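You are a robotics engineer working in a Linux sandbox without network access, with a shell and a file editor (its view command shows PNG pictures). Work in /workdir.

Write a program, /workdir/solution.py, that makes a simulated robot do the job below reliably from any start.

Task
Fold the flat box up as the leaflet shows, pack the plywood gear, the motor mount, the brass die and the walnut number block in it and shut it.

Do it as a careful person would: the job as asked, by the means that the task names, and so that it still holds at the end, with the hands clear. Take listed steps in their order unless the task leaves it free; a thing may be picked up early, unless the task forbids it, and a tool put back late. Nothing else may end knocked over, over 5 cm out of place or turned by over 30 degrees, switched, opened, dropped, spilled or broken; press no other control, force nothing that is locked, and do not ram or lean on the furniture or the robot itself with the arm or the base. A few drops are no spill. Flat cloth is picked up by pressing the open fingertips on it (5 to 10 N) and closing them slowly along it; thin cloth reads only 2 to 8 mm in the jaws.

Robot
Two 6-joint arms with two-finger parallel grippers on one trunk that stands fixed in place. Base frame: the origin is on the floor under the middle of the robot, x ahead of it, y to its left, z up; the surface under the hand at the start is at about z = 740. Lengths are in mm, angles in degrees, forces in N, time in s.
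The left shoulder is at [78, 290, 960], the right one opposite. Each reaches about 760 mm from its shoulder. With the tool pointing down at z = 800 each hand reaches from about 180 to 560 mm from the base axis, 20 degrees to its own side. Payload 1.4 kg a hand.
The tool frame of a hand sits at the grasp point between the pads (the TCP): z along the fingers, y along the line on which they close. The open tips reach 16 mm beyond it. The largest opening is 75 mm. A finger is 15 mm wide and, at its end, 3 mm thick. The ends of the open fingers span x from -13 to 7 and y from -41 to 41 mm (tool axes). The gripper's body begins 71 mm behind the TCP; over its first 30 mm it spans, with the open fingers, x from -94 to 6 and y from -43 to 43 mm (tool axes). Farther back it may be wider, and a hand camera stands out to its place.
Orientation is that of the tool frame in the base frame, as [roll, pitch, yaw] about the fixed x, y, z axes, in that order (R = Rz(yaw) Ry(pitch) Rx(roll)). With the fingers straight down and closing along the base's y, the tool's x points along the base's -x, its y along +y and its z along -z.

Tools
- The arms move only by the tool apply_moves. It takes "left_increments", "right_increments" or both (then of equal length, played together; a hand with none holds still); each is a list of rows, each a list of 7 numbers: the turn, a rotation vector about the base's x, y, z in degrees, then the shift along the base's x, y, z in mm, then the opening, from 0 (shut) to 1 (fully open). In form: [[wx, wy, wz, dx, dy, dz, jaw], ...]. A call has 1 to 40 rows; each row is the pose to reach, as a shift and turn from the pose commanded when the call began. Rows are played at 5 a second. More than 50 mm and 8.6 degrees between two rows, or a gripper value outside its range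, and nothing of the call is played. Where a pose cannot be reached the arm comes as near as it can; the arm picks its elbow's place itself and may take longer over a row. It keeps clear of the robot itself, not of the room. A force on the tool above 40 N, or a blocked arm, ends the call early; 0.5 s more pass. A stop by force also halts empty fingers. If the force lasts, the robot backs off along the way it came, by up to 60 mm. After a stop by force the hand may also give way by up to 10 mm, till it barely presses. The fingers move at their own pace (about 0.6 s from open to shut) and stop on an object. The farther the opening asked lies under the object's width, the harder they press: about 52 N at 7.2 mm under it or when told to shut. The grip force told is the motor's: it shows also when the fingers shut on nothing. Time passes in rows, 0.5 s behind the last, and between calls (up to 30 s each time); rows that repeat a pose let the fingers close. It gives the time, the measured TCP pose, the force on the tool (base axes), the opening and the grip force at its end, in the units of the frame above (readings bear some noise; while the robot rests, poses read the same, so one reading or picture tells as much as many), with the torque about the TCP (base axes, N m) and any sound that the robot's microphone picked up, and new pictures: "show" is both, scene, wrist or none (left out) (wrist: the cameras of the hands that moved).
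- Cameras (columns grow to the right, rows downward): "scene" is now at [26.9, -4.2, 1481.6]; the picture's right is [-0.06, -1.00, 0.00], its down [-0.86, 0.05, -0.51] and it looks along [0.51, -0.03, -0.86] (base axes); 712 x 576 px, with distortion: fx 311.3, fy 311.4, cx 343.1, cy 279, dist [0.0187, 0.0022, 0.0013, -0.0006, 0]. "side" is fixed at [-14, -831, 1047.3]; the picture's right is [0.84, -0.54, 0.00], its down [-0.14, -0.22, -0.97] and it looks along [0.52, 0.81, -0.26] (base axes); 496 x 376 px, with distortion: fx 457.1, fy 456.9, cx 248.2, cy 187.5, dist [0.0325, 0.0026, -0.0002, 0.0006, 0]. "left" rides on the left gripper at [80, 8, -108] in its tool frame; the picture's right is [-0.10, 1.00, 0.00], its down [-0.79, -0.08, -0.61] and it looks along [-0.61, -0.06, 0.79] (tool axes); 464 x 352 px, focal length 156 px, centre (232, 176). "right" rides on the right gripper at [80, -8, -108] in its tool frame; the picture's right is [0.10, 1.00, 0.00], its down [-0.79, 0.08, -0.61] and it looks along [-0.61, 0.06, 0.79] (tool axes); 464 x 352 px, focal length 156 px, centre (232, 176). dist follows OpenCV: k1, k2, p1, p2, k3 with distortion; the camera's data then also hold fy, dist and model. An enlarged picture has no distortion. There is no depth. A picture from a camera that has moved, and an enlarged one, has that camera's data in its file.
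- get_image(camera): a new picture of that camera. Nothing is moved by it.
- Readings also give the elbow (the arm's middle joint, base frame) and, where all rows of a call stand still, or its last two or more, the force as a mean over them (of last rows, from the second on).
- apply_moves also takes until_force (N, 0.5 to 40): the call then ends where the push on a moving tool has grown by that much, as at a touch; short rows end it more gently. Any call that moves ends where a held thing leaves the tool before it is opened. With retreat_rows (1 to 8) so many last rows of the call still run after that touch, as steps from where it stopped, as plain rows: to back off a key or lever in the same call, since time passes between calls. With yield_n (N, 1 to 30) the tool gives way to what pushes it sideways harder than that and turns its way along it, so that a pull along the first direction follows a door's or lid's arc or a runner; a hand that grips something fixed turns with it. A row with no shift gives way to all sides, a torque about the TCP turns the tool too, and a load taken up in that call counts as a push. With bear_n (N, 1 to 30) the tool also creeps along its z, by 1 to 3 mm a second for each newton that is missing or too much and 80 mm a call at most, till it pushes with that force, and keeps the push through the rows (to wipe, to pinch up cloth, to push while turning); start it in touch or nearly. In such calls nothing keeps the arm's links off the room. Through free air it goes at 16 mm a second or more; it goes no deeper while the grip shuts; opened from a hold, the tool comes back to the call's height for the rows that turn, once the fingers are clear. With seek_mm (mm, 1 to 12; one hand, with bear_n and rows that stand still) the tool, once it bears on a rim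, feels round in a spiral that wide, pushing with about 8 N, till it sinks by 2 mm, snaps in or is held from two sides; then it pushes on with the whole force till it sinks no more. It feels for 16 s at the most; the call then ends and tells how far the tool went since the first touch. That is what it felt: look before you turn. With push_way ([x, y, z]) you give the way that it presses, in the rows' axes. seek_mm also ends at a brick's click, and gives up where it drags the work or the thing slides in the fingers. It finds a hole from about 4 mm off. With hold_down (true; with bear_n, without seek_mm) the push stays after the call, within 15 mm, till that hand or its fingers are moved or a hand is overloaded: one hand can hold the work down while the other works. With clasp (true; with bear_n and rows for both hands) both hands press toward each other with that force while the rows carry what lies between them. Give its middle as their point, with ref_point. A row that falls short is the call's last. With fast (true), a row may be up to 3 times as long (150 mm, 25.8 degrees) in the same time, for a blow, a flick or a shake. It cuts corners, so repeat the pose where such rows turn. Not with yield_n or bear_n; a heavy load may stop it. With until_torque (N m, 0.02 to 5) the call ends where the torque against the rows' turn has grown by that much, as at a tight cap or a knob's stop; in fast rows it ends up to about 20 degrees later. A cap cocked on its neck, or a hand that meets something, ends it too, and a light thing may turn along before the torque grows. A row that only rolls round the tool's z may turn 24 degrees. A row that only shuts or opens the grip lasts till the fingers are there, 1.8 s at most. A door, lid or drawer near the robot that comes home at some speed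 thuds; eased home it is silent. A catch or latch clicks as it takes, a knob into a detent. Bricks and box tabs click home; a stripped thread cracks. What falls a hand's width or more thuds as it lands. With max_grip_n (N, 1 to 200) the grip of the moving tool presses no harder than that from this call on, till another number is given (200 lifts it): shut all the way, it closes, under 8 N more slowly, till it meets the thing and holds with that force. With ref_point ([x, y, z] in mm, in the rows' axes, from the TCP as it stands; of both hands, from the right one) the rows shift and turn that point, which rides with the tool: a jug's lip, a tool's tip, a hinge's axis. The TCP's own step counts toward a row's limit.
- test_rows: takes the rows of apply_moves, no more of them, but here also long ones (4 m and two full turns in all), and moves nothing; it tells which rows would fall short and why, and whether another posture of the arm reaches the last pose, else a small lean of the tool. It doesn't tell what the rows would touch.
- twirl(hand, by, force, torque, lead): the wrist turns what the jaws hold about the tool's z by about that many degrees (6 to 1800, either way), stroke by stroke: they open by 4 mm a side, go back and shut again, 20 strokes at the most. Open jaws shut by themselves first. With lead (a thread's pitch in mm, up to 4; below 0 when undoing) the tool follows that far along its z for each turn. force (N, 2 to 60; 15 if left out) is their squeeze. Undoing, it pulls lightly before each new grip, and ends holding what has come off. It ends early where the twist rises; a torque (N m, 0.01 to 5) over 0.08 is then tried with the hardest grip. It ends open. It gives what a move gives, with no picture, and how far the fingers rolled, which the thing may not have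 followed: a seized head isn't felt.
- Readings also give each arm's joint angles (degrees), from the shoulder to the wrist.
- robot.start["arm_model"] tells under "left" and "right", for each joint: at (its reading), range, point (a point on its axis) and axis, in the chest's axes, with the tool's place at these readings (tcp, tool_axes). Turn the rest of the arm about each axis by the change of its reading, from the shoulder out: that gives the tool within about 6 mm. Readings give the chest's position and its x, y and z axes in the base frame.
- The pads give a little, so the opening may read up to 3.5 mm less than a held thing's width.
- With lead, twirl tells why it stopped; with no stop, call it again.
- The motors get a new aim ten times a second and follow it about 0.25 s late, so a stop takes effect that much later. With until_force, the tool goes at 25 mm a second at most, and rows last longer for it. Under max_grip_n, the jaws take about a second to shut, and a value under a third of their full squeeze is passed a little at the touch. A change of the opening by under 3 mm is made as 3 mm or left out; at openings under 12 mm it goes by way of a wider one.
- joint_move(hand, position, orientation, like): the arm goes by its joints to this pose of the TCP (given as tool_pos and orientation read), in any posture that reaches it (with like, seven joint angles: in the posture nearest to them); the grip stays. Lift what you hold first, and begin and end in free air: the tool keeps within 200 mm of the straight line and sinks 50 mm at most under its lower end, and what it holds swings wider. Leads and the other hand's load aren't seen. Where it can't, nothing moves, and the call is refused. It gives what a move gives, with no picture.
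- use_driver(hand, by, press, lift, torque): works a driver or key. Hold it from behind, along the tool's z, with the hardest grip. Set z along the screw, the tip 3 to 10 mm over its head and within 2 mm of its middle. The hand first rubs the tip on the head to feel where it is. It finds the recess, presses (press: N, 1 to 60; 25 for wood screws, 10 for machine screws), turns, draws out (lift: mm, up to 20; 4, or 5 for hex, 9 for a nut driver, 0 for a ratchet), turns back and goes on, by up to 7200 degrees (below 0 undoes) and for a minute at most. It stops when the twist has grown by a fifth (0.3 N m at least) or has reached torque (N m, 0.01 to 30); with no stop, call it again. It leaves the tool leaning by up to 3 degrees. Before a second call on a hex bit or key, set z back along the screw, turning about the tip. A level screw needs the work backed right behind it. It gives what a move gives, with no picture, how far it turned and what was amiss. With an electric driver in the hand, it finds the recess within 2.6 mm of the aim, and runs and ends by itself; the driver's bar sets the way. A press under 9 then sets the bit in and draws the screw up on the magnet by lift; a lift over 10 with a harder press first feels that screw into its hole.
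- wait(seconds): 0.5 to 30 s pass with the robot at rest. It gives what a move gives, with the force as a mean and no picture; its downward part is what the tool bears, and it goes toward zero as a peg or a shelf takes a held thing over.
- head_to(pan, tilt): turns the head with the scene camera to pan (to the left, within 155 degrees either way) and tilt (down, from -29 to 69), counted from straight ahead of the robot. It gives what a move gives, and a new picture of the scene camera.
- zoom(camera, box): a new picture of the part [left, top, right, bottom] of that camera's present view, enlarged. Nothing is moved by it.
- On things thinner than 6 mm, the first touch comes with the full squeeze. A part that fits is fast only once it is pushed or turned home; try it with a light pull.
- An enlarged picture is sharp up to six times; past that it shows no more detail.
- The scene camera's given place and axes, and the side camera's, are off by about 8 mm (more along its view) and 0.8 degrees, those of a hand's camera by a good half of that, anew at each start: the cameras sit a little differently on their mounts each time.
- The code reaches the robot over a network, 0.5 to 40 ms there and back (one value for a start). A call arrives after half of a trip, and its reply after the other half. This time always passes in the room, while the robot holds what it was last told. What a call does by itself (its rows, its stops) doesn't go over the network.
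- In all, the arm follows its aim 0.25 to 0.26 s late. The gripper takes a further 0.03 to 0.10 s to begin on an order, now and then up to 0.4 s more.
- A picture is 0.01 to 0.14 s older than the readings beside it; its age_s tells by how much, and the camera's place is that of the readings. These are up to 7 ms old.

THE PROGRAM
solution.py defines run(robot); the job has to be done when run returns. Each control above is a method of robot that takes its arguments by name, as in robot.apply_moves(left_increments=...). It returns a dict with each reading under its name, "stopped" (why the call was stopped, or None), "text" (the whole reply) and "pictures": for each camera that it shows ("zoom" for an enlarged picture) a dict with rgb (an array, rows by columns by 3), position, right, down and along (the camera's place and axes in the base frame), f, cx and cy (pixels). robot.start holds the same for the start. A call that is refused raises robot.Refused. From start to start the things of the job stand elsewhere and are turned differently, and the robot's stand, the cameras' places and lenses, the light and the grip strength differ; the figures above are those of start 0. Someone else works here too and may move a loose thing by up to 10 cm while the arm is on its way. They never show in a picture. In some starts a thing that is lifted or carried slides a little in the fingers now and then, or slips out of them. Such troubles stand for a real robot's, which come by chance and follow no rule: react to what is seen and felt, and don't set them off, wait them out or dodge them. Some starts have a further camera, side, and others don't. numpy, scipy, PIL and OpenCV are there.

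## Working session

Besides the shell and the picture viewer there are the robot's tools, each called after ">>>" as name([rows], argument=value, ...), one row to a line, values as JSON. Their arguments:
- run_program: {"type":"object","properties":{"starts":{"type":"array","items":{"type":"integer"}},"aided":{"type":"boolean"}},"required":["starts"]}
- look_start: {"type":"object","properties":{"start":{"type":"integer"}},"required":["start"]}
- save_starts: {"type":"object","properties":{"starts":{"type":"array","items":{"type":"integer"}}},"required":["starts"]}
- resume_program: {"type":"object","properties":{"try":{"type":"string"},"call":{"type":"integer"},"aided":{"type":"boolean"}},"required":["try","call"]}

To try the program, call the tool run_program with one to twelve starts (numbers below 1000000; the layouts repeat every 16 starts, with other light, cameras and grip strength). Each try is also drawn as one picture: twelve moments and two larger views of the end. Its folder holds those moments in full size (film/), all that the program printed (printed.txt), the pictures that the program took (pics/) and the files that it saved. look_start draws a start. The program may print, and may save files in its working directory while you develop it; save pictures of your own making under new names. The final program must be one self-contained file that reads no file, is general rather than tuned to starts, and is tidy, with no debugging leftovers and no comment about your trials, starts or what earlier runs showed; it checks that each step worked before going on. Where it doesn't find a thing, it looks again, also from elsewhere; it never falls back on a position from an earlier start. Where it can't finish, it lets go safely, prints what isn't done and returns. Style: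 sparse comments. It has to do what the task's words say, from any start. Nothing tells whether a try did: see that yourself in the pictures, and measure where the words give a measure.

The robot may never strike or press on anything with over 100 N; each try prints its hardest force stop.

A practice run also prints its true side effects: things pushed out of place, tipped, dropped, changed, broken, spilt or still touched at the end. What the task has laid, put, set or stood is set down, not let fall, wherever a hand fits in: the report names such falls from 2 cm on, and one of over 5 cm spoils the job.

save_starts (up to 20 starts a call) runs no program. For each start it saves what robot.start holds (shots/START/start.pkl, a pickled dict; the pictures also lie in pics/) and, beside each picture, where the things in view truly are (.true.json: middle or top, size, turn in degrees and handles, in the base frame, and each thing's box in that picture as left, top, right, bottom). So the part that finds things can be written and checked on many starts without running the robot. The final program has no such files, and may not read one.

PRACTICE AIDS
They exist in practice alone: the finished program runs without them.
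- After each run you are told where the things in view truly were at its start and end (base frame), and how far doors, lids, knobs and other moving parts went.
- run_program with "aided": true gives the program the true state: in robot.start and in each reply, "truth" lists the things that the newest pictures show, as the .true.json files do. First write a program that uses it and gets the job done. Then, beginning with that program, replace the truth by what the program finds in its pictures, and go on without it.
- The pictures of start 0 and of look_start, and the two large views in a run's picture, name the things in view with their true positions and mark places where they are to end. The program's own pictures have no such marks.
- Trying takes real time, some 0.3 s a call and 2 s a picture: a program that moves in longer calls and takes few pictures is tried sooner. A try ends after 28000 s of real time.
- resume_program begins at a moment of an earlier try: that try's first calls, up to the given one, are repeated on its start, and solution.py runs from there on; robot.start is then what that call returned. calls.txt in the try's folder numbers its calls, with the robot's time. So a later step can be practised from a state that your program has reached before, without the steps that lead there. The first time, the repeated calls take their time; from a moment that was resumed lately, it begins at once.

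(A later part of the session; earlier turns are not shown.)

View /tmp/a.png

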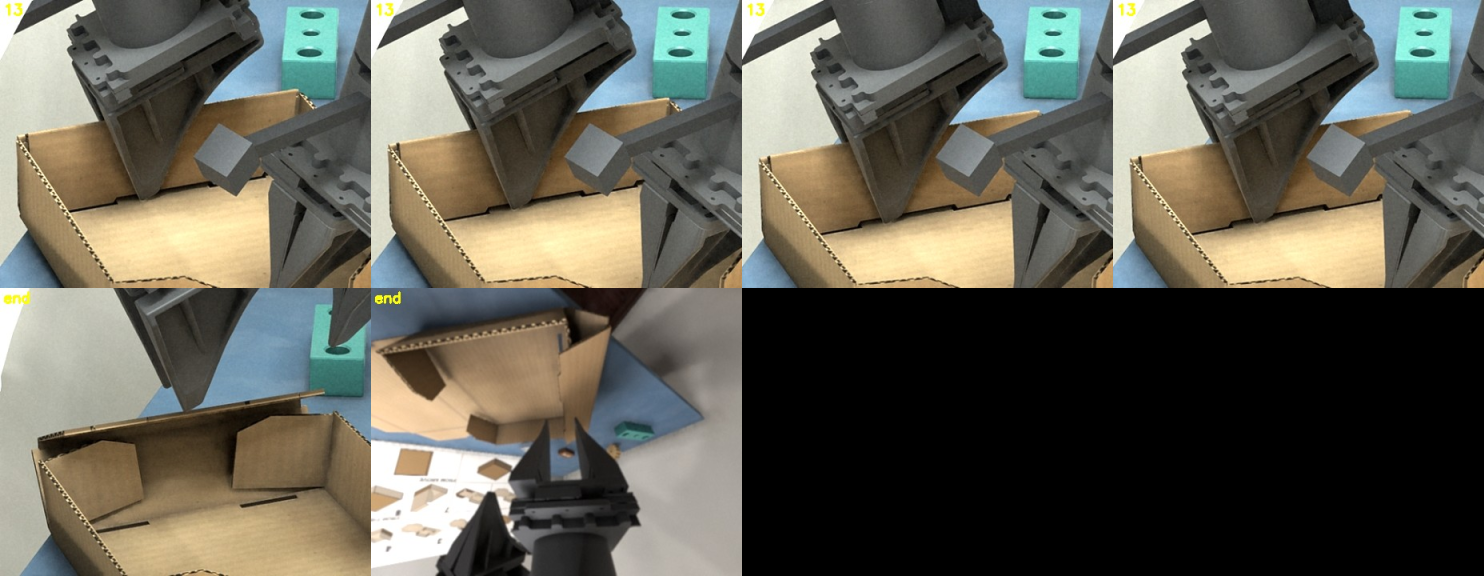

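```bash
cd /workdir/dev; ls -la; wc -l *.py; cat modules.txt; cat build.py
```

```text
total 204
drwxr-xr-x 3 agent agent  4096 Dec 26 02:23 .
drwxr-xr-x 7 agent agent  4096 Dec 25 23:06 ..
-rw-r--r-- 1 agent agent  5133 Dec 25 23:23 belief.py
-rw-r--r-- 1 agent agent   717 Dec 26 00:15 build.py
-rw-r--r-- 1 agent agent  1360 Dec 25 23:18 cal1.py
-rw-r--r-- 1 agent agent  1545 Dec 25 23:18 cal2.py
-rw-r--r-- 1 agent agent  2850 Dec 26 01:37 dev.py
-rw-r--r-- 1 agent agent  1233 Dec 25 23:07 e1.py
-rw-r--r-- 1 agent agent  1332 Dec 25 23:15 e2.py
-rw-r--r-- 1 agent agent  1824 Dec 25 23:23 e3.py
-rw-r--r-- 1 agent agent  1010 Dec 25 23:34 e4.py
-rw-r--r-- 1 agent agent  1790 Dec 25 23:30 e5.py
-rw-r--r-- 1 agent agent  3160 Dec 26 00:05 e6.py
-rw-r--r-- 1 agent agent   844 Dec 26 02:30 e7.py
-rw-r--r-- 1 agent agent   931 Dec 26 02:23 e8.py
-rw-r--r-- 1 agent agent  2629 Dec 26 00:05 ex.py
-rw-r--r-- 1 agent agent 15648 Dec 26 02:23 fold.py
-rw-r--r-- 1 agent agent  2344 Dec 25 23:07 h0.py
-rw-r--r-- 1 agent agent  4966 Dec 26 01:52 hooks.py
-rw-r--r-- 1 agent agent   649 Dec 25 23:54 k1.py
-rw-r--r-- 1 agent agent  2890 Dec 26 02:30 kin.py
-rw-r--r-- 1 agent agent   897 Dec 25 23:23 lib.py
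-rw-r--r-- 1 agent agent  2791 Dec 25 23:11 model.py
-rw-r--r-- 1 agent agent    52 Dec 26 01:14 modules.txt
-rw-r--r-- 1 agent agent  8019 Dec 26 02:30 motion.py
-rw-r--r-- 1 agent agent  1493 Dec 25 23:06 off.py
drwxr-xr-x 2 agent agent  4096 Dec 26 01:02 old
-rw-r--r-- 1 agent agent   528 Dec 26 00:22 olib.py
-rw-r--r-- 1 agent agent  4284 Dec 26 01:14 pack.py
-rw-r--r-- 1 agent agent 10989 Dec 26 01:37 plan.py
-rw-r--r-- 1 agent agent   502 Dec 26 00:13 see.py
-rw-r--r-- 1 agent agent  5681 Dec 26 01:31 shape.py
-rw-r--r-- 1 agent agent   852 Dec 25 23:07 showlog.py
-rw-r--r-- 1 agent agent  1052 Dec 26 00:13 t1.py
-rw-r--r-- 1 agent agent   467 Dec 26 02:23 t2.py
-rw-r--r-- 1 agent agent  1309 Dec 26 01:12 t3.py
-rw-r--r-- 1 agent agent   793 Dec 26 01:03 t4.py
-rw-r--r-- 1 agent agent  1070 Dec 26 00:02 top.py
-rw-r--r-- 1 agent agent  8697 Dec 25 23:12 vision.py
   111 belief.py
    17 build.py
    19 cal1.py
    23 cal2.py
    47 dev.py
    25 e1.py
    26 e2.py
    32 e3.py
    19 e4.py
    29 e5.py
    50 e6.py
    18 e7.py
    21 e8.py
    40 ex.py
   308 fold.py
    43 h0.py
   124 hooks.py
    13 k1.py
   100 kin.py
    16 lib.py
    76 model.py
   186 motion.py
    33 off.py
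    12 olib.py
    87 pack.py
   220 plan.py
     9 see.py
   125 shape.py
    17 showlog.py
    17 t1.py
     9 t2.py
    23 t3.py
    24 t4.py
    19 top.py
   193 vision.py
  2131 total
kin shape model vision belief motion plan fold pack
import sys,glob,base64,zlib,os
# usage: build.py main.py [run call]
os.chdir('/workdir/dev')
mods=open('modules.txt').read().split()
src=''.join(open(m+'.py').read() for m in mods)+open('hooks.py').read()+open('dev.py').read()
if len(sys.argv)>2:
    d=glob.glob(f'/workdir/runs/{int(sys.argv[2]):03d}_*')[0]
    src+=f"\nSAVED_CALL={int(sys.argv[3])}\nSAVED={base64.b64encode(zlib.compress(open(f'{d}/state_{sys.argv[3]}.pkl','rb').read()))!r}\n"
src+='\n\n'+open(sys.argv[1]).read()
src+='''
_run=run
def run(robot):
    try: _run(robot)
    except Exception:
        import traceback; log(traceback.format_exc()[-1500:]); print('exception')
'''
compile(src,'s','exec'); open('/workdir/solution.py','w').write(src)
```

```bash
cd /workdir/dev; cat kin.py shape.py model.py
```

```text
import re
import time
import numpy as np
import cv2
from scipy.spatial.transform import Rotation
from scipy.optimize import least_squares
from scipy import ndimage

SIGN = {'left': -1.0, 'right': 1.0}
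Q_LOW = np.array([-148.0, -88.0, 2.0, -88.0, 2.0, -118.0])
Q_HIGH = np.array([173.0, 118.0, 175.0, 88.0, 178.0, 118.0])
UPPER, FORE, FORE_BEND, WRIST = 264.0, 252.24, 13.76, 74.0
TCP_IN_WRIST = np.array([44.0, 0.0, 166.3])
UP = np.array([0.0, 0.0, 1.0])


def vec(*a):
    return np.array(a, float)


def unit(v):
    v = np.asarray(v, float)
    return v / np.linalg.norm(v)


def rx(a):
    c, s = np.cos(np.radians(a)), np.sin(np.radians(a))
    return np.array([[1, 0, 0], [0, c, -s], [0, s, c]])


def ry(a):
    c, s = np.cos(np.radians(a)), np.sin(np.radians(a))
    return np.array([[c, 0, s], [0, 1, 0], [-s, 0, c]])


def rz(a):
    c, s = np.cos(np.radians(a)), np.sin(np.radians(a))
    return np.array([[c, -s, 0], [s, c, 0], [0, 0, 1]])


def rot(v):
    return cv2.Rodrigues(np.radians(np.asarray(v, float)))[0]


def rotvec(R):
    return np.degrees(Rotation.from_matrix(R).as_rotvec())


def pose(R=np.eye(3), p=(0, 0, 0)):
    T = np.eye(4)
    T[:3, :3] = R
    T[:3, 3] = p
    return T


def inv(T):
    return pose(T[:3, :3].T, -T[:3, :3].T @ T[:3, 3])


def apply(T, p):
    return np.asarray(p, float) @ T[:3, :3].T + T[:3, 3]


def arm_root(side):
    return vec(60.0, -300.0 * SIGN[side], 960.0)


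def chain(side, q):
    """Shoulder, elbow, wrist pitch joint, wrist centre and the tool's pose."""
    s = SIGN[side]
    Z = rz(s * q[0])
    shoulder = arm_root(side) + 20 * Z[:, 0]
    elbow = shoulder + UPPER * (Z @ ry(q[1]))[:, 2]
    pitch = elbow + FORE * (Z @ ry(q[1] + q[2] - FORE_BEND))[:, 2]
    A = Z @ ry(q[1] + q[2] + q[3])
    wrist = pitch + WRIST * A[:, 2]
    R = A @ rx(s * (q[4] - 90)) @ rz(s * q[5])
    return shoulder, elbow, pitch, wrist, pose(R, wrist + R @ TCP_IN_WRIST)


def fk(side, q):
    return chain(side, q)[4]


def ik(side, T):
    """Joint angles, and how far the nearest joint is from its end (below 0: out of reach)."""
    s = SIGN[side]
    w = T[:3, 3] - T[:3, :3] @ TCP_IN_WRIST - arm_root(side)
    phi = np.degrees(np.arctan2(w[1], w[0]))
    M = rz(-phi) @ T[:3, :3]
    a = np.arctan2(M[0, 2], M[2, 2]) % (2 * np.pi)
    c = -np.degrees(np.arcsin(np.clip(M[1, 2], -1, 1)))
    d = np.degrees(np.arctan2(M[1, 0], M[1, 1]))
    r, h = np.hypot(w[0], w[1]) - 20 - WRIST * np.sin(a), w[2] - WRIST * np.cos(a)
    span = np.hypot(r, h)
    bend = np.arccos(np.clip((span ** 2 - UPPER ** 2 - FORE ** 2) / (2 * UPPER * FORE), -1, 1))
    q2 = np.degrees(np.arctan2(r, h) - np.arctan2(FORE * np.sin(bend), UPPER + FORE * np.cos(bend)))
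    q3 = np.degrees(bend) + FORE_BEND
    q = vec(s * phi, q2, q3, np.degrees(a) - q2 - q3, 90 + s * c, s * d)
    return q, min((q - Q_LOW).min(), (Q_HIGH - q).min(), UPPER + FORE - span)


TRUNK = vec(-80, -430, 790), vec(160, 430, 850)
TIP = vec(0, 0, 16)
DOWN = ry(180)
STIFFNESS = vec(1.15, 1.3, 1.25, 0.25, 0.22, 0.18)
# Balls (x, y, z, radius) in the tool's frame; a finger's y counts from its pad.
FINGER_BALLS = np.array([
    (3.5, 1, 13.5, 2.5), (-3, 1, 13.5, 2.5), (2, 2, 3, 4), (-13, 2, 1, 4), (1, 3, -12, 5), (-14, 3, -12, 5),
    (-28, 3, -13, 5), (-1, 6, -28, 8), (-22, 6, -28, 8), (-44, 5, -28, 7), (-3, 12, -49, 12), (-28, 12, -49, 12),
    (-52, 10, -47, 11), (-72, 8, -47, 9), (-90, 8, -51, 8)], float)
BODY_BALLS = np.array([(x, y, -76, 16) for x in (-6, -44, -82) for y in (-32, 0, 32)]
                      + [(-44, 0, z, 33) for z in (-105, -135, -165)]
                      + [(x, 0, -121, 10) for x in (5, 25, 45, 65)] + [(88, 0, -118, 27)], float)
RADII = np.r_[FINGER_BALLS[:, 3], FINGER_BALLS[:, 3], BODY_BALLS[:, 3], 35, 35, 40, 45, 40, 38, 38, 38, 52, 40, 40]
IS_FINGER = np.arange(len(RADII)) < 2 * len(FINGER_BALLS)
IS_TIP = IS_FINGER & (RADII < 4.5)
HAND = np.arange(len(RADII)) < 2 * len(FINGER_BALLS) + len(BODY_BALLS)
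SHUT_FINGERS = np.array([(x, s * np.interp(d, (0, 28, 72), (2.7, 5, 23) if x > 0 else (2.7, 5, 14)), -d)
                         for d in np.arange(0, 56, 2.0) for x in (6, -5 - d) for s in (-1, 1)])


def turns(axis, degrees):
    a = np.radians(np.asarray(degrees, float))
    R = np.zeros(a.shape + (3, 3))
    i, j = (axis + 1) % 3, (axis + 2) % 3
    R[..., axis, axis], R[..., i, i], R[..., j, j], R[..., j, i], R[..., i, j] = 1, np.cos(a), np.cos(a), np.sin(a), -np.sin(a)
    return R


def tip_poses(R, tip):
    """Tool poses with these orientations whose fingertips lie at these points."""
    p = tip - R @ TIP
    T = np.zeros(p.shape[:-1] + (4, 4))
    T[..., :3, :3], T[..., :3, 3], T[..., 3, 3] = R, p, 1
    return T


def lifted(T, d):
    T = np.array(T)
    T[..., :3, 3] += d
    return T


def many_ik(side, T):
    """Like ik, for an array of poses."""
    s, R = SIGN[side], T[..., :3, :3]
    w = T[..., :3, 3] - R @ TCP_IN_WRIST - arm_root(side)
    phi = np.degrees(np.arctan2(w[..., 1], w[..., 0]))
    M = turns(2, -phi) @ R
    a = np.arctan2(M[..., 0, 2], M[..., 2, 2]) % (2 * np.pi)
    c = -np.degrees(np.arcsin(np.clip(M[..., 1, 2], -1, 1)))
    d = np.degrees(np.arctan2(M[..., 1, 0], M[..., 1, 1]))
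    r, h = np.hypot(w[..., 0], w[..., 1]) - 20 - WRIST * np.sin(a), w[..., 2] - WRIST * np.cos(a)
    bend = np.arccos(np.clip((r * r + h * h - UPPER ** 2 - FORE ** 2) / (2 * UPPER * FORE), -1, 1))
    q2 = np.degrees(np.arctan2(r, h) - np.arctan2(FORE * np.sin(bend), UPPER + FORE * np.cos(bend)))
    q3 = np.degrees(bend) + FORE_BEND
    return np.stack([s * phi, q2, q3, np.degrees(a) - q2 - q3, 90 + s * c, s * d], -1)


def joint_room(q):
    """Degrees to the nearest end of a joint's range, or to a stretched elbow."""
    return np.minimum(np.minimum(q - Q_LOW, Q_HIGH - q).min(-1), (q[..., 2] - 30) / 2)


def links(side, q):
    """Each joint's place and the axes of the link behind it, for an array of joint angles."""
    s = SIGN[side]
    Z = turns(2, s * q[..., 0])
    shoulder = arm_root(side) + 20 * Z[..., 0]
    elbow = shoulder + UPPER * (Z @ turns(1, q[..., 1]))[..., 2]
    F = Z @ turns(1, q[..., 1] + q[..., 2])
    pitch = elbow + 245 * F[..., 2] - 60 * F[..., 0]
    A = Z @ turns(1, q[..., 1] + q[..., 2] + q[..., 3])
    R = A @ turns(0, s * (q[..., 4] - 90)) @ turns(2, s * q[..., 5])
    return shoulder, elbow, pitch, pitch + WRIST * A[..., 2], F, A, R


def compliance(side, q):
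    """Degrees that each soft joint gives for a force (N) and a torque (N m) at the fingertips."""
    shoulder, elbow, pitch, wrist, _, A, R = links(side, q)
    tip, s = wrist + R @ (TCP_IN_WRIST + TIP), SIGN[side]
    joints = [(arm_root(side), s * UP + 0 * tip), (shoulder, A[..., 1]), (elbow, A[..., 1]), (pitch, A[..., 1]),
              (wrist, s * A[..., 0]), (wrist, s * R[..., 2])]
    return np.stack([np.concatenate([np.cross(axis, tip - p) / 1000, axis], -1) for p, axis in joints], -2) / STIFFNESS[:, None]


def deflection(side, q, force):
    return (compliance(side, q)[..., :3] @ force[..., None])[..., 0]


def hand_balls(T, opening):
    """Centres of the balls that stand for a hand."""
    finger = FINGER_BALLS[:, :3]
    local = np.r_[finger, finger * (1, -1, 1), BODY_BALLS[:, :3]]
    spread = np.outer(np.r_[np.ones(len(finger)), -np.ones(len(finger)), np.zeros(len(BODY_BALLS))], (0, 0.5, 0))
    return T[..., None, :3, 3] + (local + np.asarray(opening, float)[..., None, None] * spread) @ np.swapaxes(T[..., :3, :3], -1, -2)


def arm_balls(side, q, opening):
    shoulder, elbow, pitch, wrist, F, A, R = links(side, q)
    hand = hand_balls(tip_poses(R, wrist + R @ (TCP_IN_WRIST + TIP)), opening)
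    rest = [wrist - 48 * A[..., 0], wrist - 70 * A[..., 0], (wrist + pitch) / 2 - 30 * A[..., 0]]
    rest += [pitch - k * F[..., 2] for k in (0, 45, 90, 135, 180)]
    rest += [elbow - 25 * F[..., 0], 0.7 * elbow + 0.3 * shoulder, 0.4 * elbow + 0.6 * shoulder]
    return np.concatenate([hand, np.stack(rest, -2)], -2)


def block_gap(points, low, high):
    d = np.maximum(low - points, points - high)
    out = np.maximum(d, 0)
    return np.sqrt(np.einsum('...i,...i', out, out)) + np.minimum(np.maximum(np.maximum(d[..., 0], d[..., 1]), d[..., 2]), 0)


def seen_from(T, points):
    return (points - T[..., None, :3, 3]) @ T[..., :3, :3]


def trunk_gap(balls):
    return (block_gap(balls, *TRUNK) - RADII).min(-1)


def arms_gap(a, b):
    square = (a * a).sum(-1)[..., :, None] + (b * b).sum(-1)[..., None, :] - 2 * a @ np.swapaxes(b, -1, -2)
    return (np.sqrt(np.maximum(square, 0)) - RADII - RADII[:, None]).min((-1, -2))


TABLE_Z = 740.0
CARD = 2.8
FLOOR_Z = TABLE_Z + CARD / 2


def mirrored(half):
    return half + [(u, -v) for u, v in half[::-1]]


def make_panels():
    """name: (parent, point on the crease, outward direction, outline), on the flat blank."""
    panels = {
        'base': (None, None, None, mirrored([(81.5, 86.5), (-81.5, 86.5)])),
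        'front': ('base', (81.5, 0), (1, 0), mirrored([(132.5, 87.7), (88, 87.7), (81.5, 86.5)])),
        'top': ('front', (132.5, 0), (1, 0), mirrored([(139.5, 83.4), (132.5, 83.4)])),
        'inner': ('top', (139.5, 0), (1, 0), mirrored(
            [(187.7, 30), (190.8, 32), (190.8, 63), (187.7, 65), (187.7, 80.5), (139.5, 83.2)])),
        'back': ('base', (-81.5, 0), (-1, 0), mirrored([(-81.5, 86.3), (-132.7, 86.3)])),
        'lid': ('back', (-132.7, 0), (-1, 0), mirrored([(-132.7, 82.5), (-285.7, 82.5)])),
        'flap': ('lid', (-285.7, 0), (-1, 0), mirrored([(-285.7, 77), (-328, 65.7)])),
    }
    ear = [(78.5, 89.6), (137, 89.6), (137, 125.3), (117, 135.2), (78.5, 135.2)]
    wing = [(-139, 82.4), (-140.5, 90), (-146, 100), (-157, 109.5), (-171, 118.3), (-185.3, 125),
            (-261.7, 125), (-278.5, 82.4)]
    for s, tag in ((1, '+'), (-1, '-')):
        panels['side' + tag] = ('base', (0, 86.5 * s), (0, s), [
            (78.5, 86.5 * s), (78.5, 137 * s), (-78.5, 137 * s), (-78.5, 86.5 * s)])
        for e, name in ((1, 'front_ear'), (-1, 'back_ear')):
            panels[name + tag] = ('side' + tag, (78.5 * e, 0), (e, 0), [(u * e, v * s) for u, v in ear])
        panels['wing' + tag] = ('lid', (0, 82.4 * s), (0, s), [(u, v * s) for u, v in wing])
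    return panels


PANELS = make_panels()


def hinge(name, angle):
    _, point, out, _ = PANELS[name]
    p = vec(*point, 0)
    R = rot(np.cross(vec(*out, 0), UP) * angle)
    return pose(R, p - R @ p)


def panel_poses(box, angles):
    poses = {'base': box}
    for name, (parent, *_) in PANELS.items():
        if parent:
            poses[name] = poses[parent] @ hinge(name, angles[name]) if angles.get(name) else poses[parent]
    return poses


def box_pose(x, y, heading):
    return pose(rz(heading), (x, y, FLOOR_Z))


def outline(name, z=0.0):
    flat = np.array(PANELS[name][3], float)
    return np.c_[flat, np.full(len(flat), z)]


def outline_samples(step=6.0):
    """Points along every panel's rim, with the rim's direction."""
    samples = {}
    for name in PANELS:
        corners, points, along = outline(name), [], []
        for a, b in zip(corners, np.roll(corners, -1, 0)):
            n = int(np.linalg.norm(b - a) / step)
            points += [a + (b - a) * (i + 0.5) / n for i in range(n)]
            along += [unit(b - a)] * n
        samples[name] = np.array(points), np.array(along)
    return samples


RIMS = outline_samples()
```

```bash
cd /workdir/dev; cat motion.py plan.py
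```

```text
MOST_LEAN = 7.5


class Trouble(Exception):
    pass


class Stopped(Trouble):
    pass


def blend(A, B, t):
    return pose(rot(rotvec(B[:3, :3] @ A[:3, :3].T) * t) @ A[:3, :3], A[:3, 3] * (1 - t) + B[:3, 3] * t)


def strides(A, B, mm, degrees):
    return max(np.linalg.norm(B[:3, 3] - A[:3, 3]) / mm, np.linalg.norm(rotvec(B[:3, :3] @ A[:3, :3].T)) / degrees)


def line(A, B, mm=30.0, degrees=6.0):
    n = max(1, int(np.ceil(strides(A, B, mm, degrees))))
    return [blend(A, B, (i + 1) / n) for i in range(n)]


def measured_pose(reading, side):
    return pose(Rotation.from_euler('xyz', reading[side + '_orientation'], degrees=True).as_matrix(), reading[side + '_tool_pos'])


class Arm:
    """Keeps the commanded pose and learns how far each joint trails it through friction."""

    def __init__(self, side, belief, reading):
        self.side, self.belief = side, belief
        self.read(reading)
        self.restart()
        self.command = measured_pose(reading, side)
        self.weights = np.array([np.diag([2.0, 60.0, 4.0])] * 6)
        self.sums = np.array([W @ (band, slope, 0) for W, band, slope in
                              zip(self.weights, (0.3, 1.3, 1.1, 1.1, 0.8, 0.7), (0, 0.12, 0.2, 0, 0, 0))])

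    def read(self, reading):
        self.q = np.delete(np.array(reading[self.side + '_joint angles'], float), 2)
        self.width = reading[self.side + '_gripper_width']

    def restart(self):
        self.aim, self.way, self.jaw = self.q.copy(), np.zeros(6), min(self.width / 75, 1)
        self.push, self.load = np.zeros(3), np.zeros(6)

    def lag(self):
        return self.q - ik(self.side, self.command)[0]

    def features(self, q, way):
        return np.c_[-way, -way * joint_loads(self.side, q), np.ones(6)]

    def expected_lag(self, q, way):
        return (self.features(q, way) * np.linalg.solve(self.weights, self.sums[..., None])[..., 0]).sum(1)

    def learn(self, moved):
        for j, (f, lag) in enumerate(zip(self.features(self.q, self.way), self.lag())):
            if moved[j]:
                self.weights[j] += 4 * np.outer(f, f)
                self.sums[j] += 4 * f * lag

    def tool(self):
        return true_tool(self.side, self.belief[self.side], self.q, self.lag())

    def aimed(self):
        return true_tool(self.side, self.belief[self.side], self.aim, -self.way)

    def joints(self, T, way=np.zeros(6)):
        q = ik(self.side, T)[0]
        for _ in range(3):
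            q = ik(self.side, T @ inv(true_tool(self.side, self.belief[self.side], q, -way)) @ fk(self.side, q))[0]
        return q

    def insist(self, goal, limit):
        """Leans harder toward a pose, up to this force. Gives how far the fingertips are from it."""
        give = compliance(self.side, self.aim)[:, :3]
        error = apply(goal, TIP) - apply(self.tool(), TIP)
        distance = np.linalg.norm(error)
        softness = 1000 * (give.T * STIFFNESS) @ np.radians(give) + 0.7 * np.eye(3)
        self.load[:3] += np.linalg.solve(softness, error) * max(1 - 1.5 / distance, 0)
        self.load /= max(1, np.linalg.norm(self.load) / limit, np.abs(give @ self.load[:3]).max() / MOST_LEAN)
        return distance

    def commands(self, path, pushes):
        """For each true pose, what to command so that the tips get there despite friction, and push as asked."""
        commands, self.run = [], np.zeros(6)
        for T, push in zip(path, pushes):
            change = self.joints(T, self.way) - self.aim
            way = np.where(np.abs(change) > 0.08, np.sign(change), self.way)
            self.run = np.where(way == self.way, self.run, 0) + np.abs(change)
            self.way, self.aim, self.push = way, self.joints(T, way), push
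            lean = compliance(self.side, self.aim) @ (self.load + np.r_[push, 0, 0, 0])
            q = self.aim - self.expected_lag(self.aim, way) + lean / max(1, np.abs(lean).max() / MOST_LEAN)
            q = np.clip(q, Q_LOW + 1.5, Q_HIGH - 1.5)
            q[2] = max(q[2], FORE_BEND + 3)
            commands.append(fk(self.side, q))
        return commands


class Rig:
    """The robot, with poses given and told as they truly are."""
    carried = None

    def __init__(self, robot):
        self.robot = robot
        self.white = {name: white_point(robot.start['pictures'][name], grey_pixels(name, robot.start['pictures'][name]))
                      for name in ('scene', 'left', 'right')}
        self.belief = Belief(np.zeros(3))
        self.arms = {side: Arm(side, self.belief, robot.start) for side in SIGN}
        self.reply = robot.start

    def view(self, name, picture):
        view = View(picture, self.white[name])
        view.name = name
        if name in SIGN:
            view.q, view.lag = self.arms[name].q, self.arms[name].lag()
        view.T = self.belief.camera(view, self.belief[name])
        return view

    def picture(self, name):
        return self.view(name, self.robot.get_image(camera=name)['pictures'][name])

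    def zoomed(self, name, box):
        return self.view(name, self.robot.zoom(camera=name, box=[int(b) for b in box])['pictures']['zoom'])

    def play(self, paths, jaws=None, pushes=None, free=False, **options):
        """Runs true tool poses, five a second. A jaw is one opening or one for each pose."""
        count = max(len(path) for path in paths.values())
        padded = lambda items: list(items) + [items[-1]] * (count - len(items))
        steps = {}
        for side, path in paths.items():
            arm = self.arms[side]
            openings = padded(np.atleast_1d((jaws or {}).get(side, arm.jaw)))
            forces = padded(np.atleast_2d((pushes or {}).get(side, np.zeros(3))))
            steps[side] = list(zip(arm.commands(padded(path), forces), openings))
        for _ in range(12):
            steps = self.send(self.short_rows(steps), options)
            if not steps:
                break
        if free:
            for side in paths:
                self.arms[side].learn(self.arms[side].run > 2.5)

    def short_rows(self, steps):
        rows = {side: [(self.arms[side].command, None)] for side in steps}
        for step in zip(*steps.values()):
            last = [items[-1][0] for items in rows.values()]
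            n = max(1, int(np.ceil(max(strides(A, B, 48, 8.3) for A, (B, _) in zip(last, step)))))
            for items, A, (B, jaw) in zip(rows.values(), last, step):
                items += [(blend(A, B, (k + 1) / n), jaw) for k in range(n)]
        return {side: items[1:] for side, items in rows.items()}

    def send(self, rows, options):
        """Plays as many rows as fit in a call and gives those that are left. Card that yields between the jaws
        is reported as lost; that only interrupts a move, unless a part is being carried."""
        arguments, done = {}, 40
        for side, items in rows.items():
            arm = self.arms[side]
            R, p = arm.command[:3, :3], arm.command[:3, 3]
            arguments[side + '_increments'] = [np.r_[rotvec(T[:3, :3] @ R.T), T[:3, 3] - p, jaw].tolist() for T, jaw in items[:done]]
            arm.command, arm.jaw = items[:done][-1]
        self.reply = self.robot.apply_moves(**arguments, **options)
        for arm in self.arms.values():
            arm.read(self.reply)
        stop = self.reply['stopped']
        if stop:
            for side in rows:
                self.arms[side].command = measured_pose(self.reply, side)
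            if self.carried or 'left the tool' not in stop:
                for side in rows:
                    self.arms[side].restart()
                raise Stopped(stop)
            done = int(re.search(r'\d+', stop + '1').group()) - 1
        return {side: items[done:] for side, items in rows.items() if items[done:]}

    def settle(self, side, T, tolerance=1.0, tries=2):
        arm = self.arms[side]
        for _ in range(tries):
            if strides(arm.tool(), T, tolerance, 2.0) < 1:
                break
            arm.aim = arm.q.copy()
            self.play({side: [T, T]})


PANEL_BOUNDS = {name: (outline(name, -CARD / 2).min(0), outline(name, CARD / 2).max(0)) for name in PANELS}
PARKS = [vec(a, b, c, d, 90, 0) for a in (-5, -25, -45, -70) for b, c, d in ((5, 95, 65), (-20, 90, 70))]


def table_slack(balls, part=np.s_[:]):
    """Clearance beyond what is needed, in mm, as in the two below."""
    height = balls[..., 2] - RADII[part] - TABLE_Z
    return np.where(IS_TIP[part], 8 * (height + 2.5), np.where(IS_FINGER[part], 4 * height, height - 10)).min(-1)


def box_slack(balls, panels, touched=(), part=np.s_[:]):
    slack = 99
    for name, T in panels.items():
        gap = block_gap(seen_from(T, balls), *PANEL_BOUNDS[name]) - RADII[part]
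        near = 99 if name in touched else 4 * (gap - 0.5)
        slack = np.minimum(slack, np.where(IS_FINGER[part], near, gap - 5).min(-1))
    return slack


def shapes_of(angles, changes):
    """Each panel's poses in the box's frame, for a list of changes to the angles."""
    states = [panel_poses(np.eye(4), {**angles, **change}) for change in changes]
    return {name: np.array([state[name] for state in states]) for name in PANELS}


class Stroke:
    """Ways of doing one thing with one hand, in the box's frame: tool poses [way, step], and for
    each step the opening, the downward push and the box's shape. Ways that foul the box are dropped."""

    def __init__(self, T, opening, shapes, press=0.0, touched=(), cost=0.0):
        self.opening, self.press = (np.broadcast_to(a, T.shape[1]).astype(float) for a in (opening, press))
        self.shapes = shapes
        balls = hand_balls(T, self.opening)
        slack = np.minimum(table_slack(balls + FLOOR_Z * UP, HAND), box_slack(balls, shapes, touched, HAND)).min(1)
        keep = slack > 0
        self.T, self.slack, self.cost = T[keep], slack[keep], np.broadcast_to(cost, len(T))[keep]


class Way:
    def __init__(self, stroke, side, index, score, q, balls):
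        self.side, self.score, self.q, self.balls = side, score, q, balls
        self.T, self.opening, self.pushes = stroke.T[index], stroke.opening, -np.outer(stroke.press, UP)


class Room:
    """What stands round the box, as blocks (pose, low corner, high corner)."""

    def __init__(self):
        self.blocks = {}

    def slack(self, balls, touched=()):
        slack = np.minimum(trunk_gap(balls) - 14, table_slack(balls))
        for name, (T, low, high) in self.blocks.items():
            gap = block_gap(seen_from(T, balls), low, high) - RADII
            near = 99 if name in touched else 2 * (gap - 3)
            slack = np.minimum(slack, np.where(IS_FINGER, near, gap - 10).min(-1))
        return slack

    def box_gap(self, panels):
        """How far the box stays from the trunk and from what stands round it."""
        points = np.concatenate([apply(T, RIMS[name][0][::3]) for name, T in panels.items()])
        gaps = [block_gap(seen_from(T, points), low, high).min() for T, low, high in self.blocks.values()]
        return min(gaps + [block_gap(points, *TRUNK).min()])

    def ways(self, stroke, box, sides=tuple(SIGN), tried=30, touched=()):
        """A stroke's possible ways with the box at this pose, the best first."""
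        found = []
        for side in sides:
            q = many_ik(side, box @ stroke.T)
            room = 2 * (joint_room(q).min(1) - 5)
            room[np.abs(np.diff(q, axis=1)).max((1, 2), initial=0) > 100] = -1
            slack = np.minimum(room, stroke.slack)
            bonus = 0.1 * np.minimum(room, 40) - stroke.cost - np.maximum(80 - q[..., 2].min(1), 0) / 8
            order = np.argsort(-np.minimum(slack, 12) - bonus)
            order = order[slack[order] > 0]
            if len(order) > tried:
                order = order[np.r_[np.arange(tried // 3), np.linspace(tried // 3, len(order) - 1, tried - tried // 3).astype(int)]]
            balls = arm_balls(side, q[order], stroke.opening)
            slack = np.minimum(slack[order], self.slack(balls, touched).min(1))
            order, balls, slack = order[slack > 0], balls[slack > 0], slack[slack > 0]
            slack = np.minimum(slack, box_slack(seen_from(box, balls[..., ~HAND, :]), stroke.shapes, (), ~HAND).min(1))
            if stroke.press.any():
                driven = q[order] + deflection(side, q[order], -np.outer(stroke.press, UP))
                slack = np.minimum(slack, trunk_gap(arm_balls(side, driven, stroke.opening)).min(1) - 12)
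                slack = np.minimum(slack, 2 * (joint_room(driven).min(1) - 3))
            found += [Way(stroke, side, i, min(s, 12) + bonus[i], q[i], b) for i, s, b in zip(order, slack, balls) if s > 0]
        return sorted(found, key=lambda way: -way.score)

    def pair(self, work, hold, box):
        """The best way of working together with a way of holding by the other hand."""
        ways, best = self.ways(work, box), None
        holds = self.ways(hold, box, {OTHER[way.side] for way in ways}, 60)
        for way in ways:
            others = [h for h in holds if h.side != way.side]
            if not others or best and way.score + others[0].score < best[0]:
                continue
            pressed = np.array([h.balls[-1] for h in others])
            gaps = arms_gap(pressed[:, None], way.balls[None, ::2]).min(1) - 24
            for other, gap in zip(others, gaps):
                score = way.score + other.score + min(gap - 25, 0) / 2
                if gap > 0 and (not best or score > best[0]):
                    best = score, way, other
        return best

    def route(self, side, start, goal, opening, other, boxes, load=None):
        """Joint angles to pass through on a free way from start to goal, or None."""
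        def slack(q):
            balls = arm_balls(side, q, opening)
            spare = np.minimum(np.minimum(self.slack(balls), box_slack(balls, boxes)) - 6, arms_gap(balls, other) - 16)
            spare = np.minimum(spare, 2 * (balls[..., IS_TIP, 2].min(-1) - TABLE_Z - 25))
            return np.minimum(spare, 4 * (joint_room(q) - 3))

        ends = np.minimum(slack(np.array([start, goal])) - 3, 0)

        def free(a, b):
            q = np.linspace(a, b, int(np.abs(b - a).max() / 2) + 2)
            near_start, near_goal = (np.abs(q - end).max(1) < 12 for end in (start, goal))
            return (slack(q) >= np.minimum(ends[0] * near_start, ends[1] * near_goal)).all()

        if free(start, goal):
            return [goal]
        rng = np.random.default_rng(0)
        raised = [many_ik(side, lifted(fk(side, q), (0, 0, z))) for q in (start, goal) for z in (40, 90)]
        around = [end + rng.normal(0, 1, (25, 6)) * (12, 12, 15, 20, 15, 20) for end in (start, goal, (start + goal) / 2)]
        stops = np.concatenate([raised, PARKS, *around])
        stops = stops[slack(stops) > 4]
        length = lambda a, b: np.abs((a - b) * (1.3, 1.3, 1, 0.7, 0.6, 0.4)).max()
        stops = sorted(stops, key=lambda q: length(start, q) + length(q, goal))[:40]
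        firsts, lasts = [], []
        for q in stops:
            first, last = free(start, q), free(q, goal)
            if first and last:
                return [q, goal]
            firsts += [q] * int(first)
            lasts += [q] * int(last)
        for a, b in sorted(((a, b) for a in firsts for b in lasts), key=lambda ab: length(start, ab[0]) + length(*ab) + length(ab[1], goal))[:80]:
            if free(a, b):
                return [a, b, goal]


def leanings(most, count, seed=0):
    """Orientations with the fingers within so many degrees of straight down, and their tilts."""
    rng = np.random.default_rng(seed)
    tilt, toward, yaw = most * rng.random(count) ** 0.7, rng.uniform(0, 360, count), rng.uniform(0, 360, count)
    return turns(2, toward) @ turns(1, tilt) @ turns(2, yaw - toward) @ DOWN, tilt


class Mover(Rig):
    """Brings the hands to where they work, round whatever is in the way."""

    def __init__(self, robot):
        super().__init__(robot)
        self.room = Room()

    def balls(self, side):
        arm = self.arms[side]
        return arm_balls(side, many_ik(side, arm.aimed()), 75 * arm.jaw)

    def try_go(self, side, goal, opening):
        arm = self.arms[side]
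        start = many_ik(side, arm.aimed())
        stops = self.room.route(side, start, goal, max(opening, 75 * arm.jaw), self.balls(OTHER[side]), self.belief.panels())
        if stops is None:
            return False
        path = []
        for a, b in zip([start] + stops, stops):
            n = int(np.abs((b - a) * (1.2, 1.2, 1, 0.8, 0.8, 0.7)).max() / 5.5) + 1
            path += [fk(side, q) for q in np.linspace(a, b, n + 1)[1:]]
        self.play({side: path + path[-1:]}, {side: opening / 75}, free=True)
        return True

    def park(self, side, clear_of=None):
        for q in PARKS:
            balls = arm_balls(side, q, 75)
            spare = min(self.room.slack(balls), box_slack(balls, self.belief.panels()))
            if spare > 15 and (clear_of is None or arms_gap(balls, clear_of).min() > 35):
                if self.try_go(side, q, 75 * self.arms[side].jaw):
                    return
        raise Trouble('the %s arm has nowhere to go' % side)

    def make_room(self, way):
        if arms_gap(self.balls(OTHER[way.side]), way.balls).min() < 30:
            self.park(OTHER[way.side], way.balls)

    def go(self, way):
        if not self.try_go(way.side, way.q[0], way.opening[0]):
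            self.park(OTHER[way.side], way.balls)
            if not self.try_go(way.side, way.q[0], way.opening[0]):
                raise Trouble('there is no free way for the %s hand' % way.side)

    def follow(self, side, T, opening=None, pushes=None, mm=14.0, **options):
        """Passes through these poses from where the hand is, in short rows."""
        arm = self.arms[side]
        T = np.reshape(T, (-1, 4, 4))
        opening = np.broadcast_to(75 * arm.jaw if opening is None else opening, len(T))
        pushes = np.broadcast_to(np.zeros(3) if pushes is None else pushes, (len(T), 3))
        path, jaws, forces, last = [], [], [], (arm.aimed(), 75 * arm.jaw, arm.push)
        for step in zip(T, opening, pushes):
            part = line(last[0], step[0], mm, 7)
            path += part
            jaws += list(np.linspace(last[1], step[1], len(part) + 1)[1:] / 75)
            forces += list(np.linspace(last[2], step[2], len(part) + 1)[1:])
            last = step
        self.play({side: path}, {side: np.clip(jaws, 0, 1)}, {side: forces}, **options)

    def force(self, side, goal, opening, limit=27, lag=7, tries=4):
        """Goes to a pose against a load, leaning harder while the hand falls behind. Gives by how much it still does."""
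        for _ in range(tries):
            self.follow(side, goal, opening, mm=10)
            behind = self.arms[side].insist(goal, limit)
            if behind < lag:
                break
        return behind

    def relax(self, side):
        arm = self.arms[side]
        arm.load = np.zeros(6)
        self.play({side: [arm.tool()] * 2})
```

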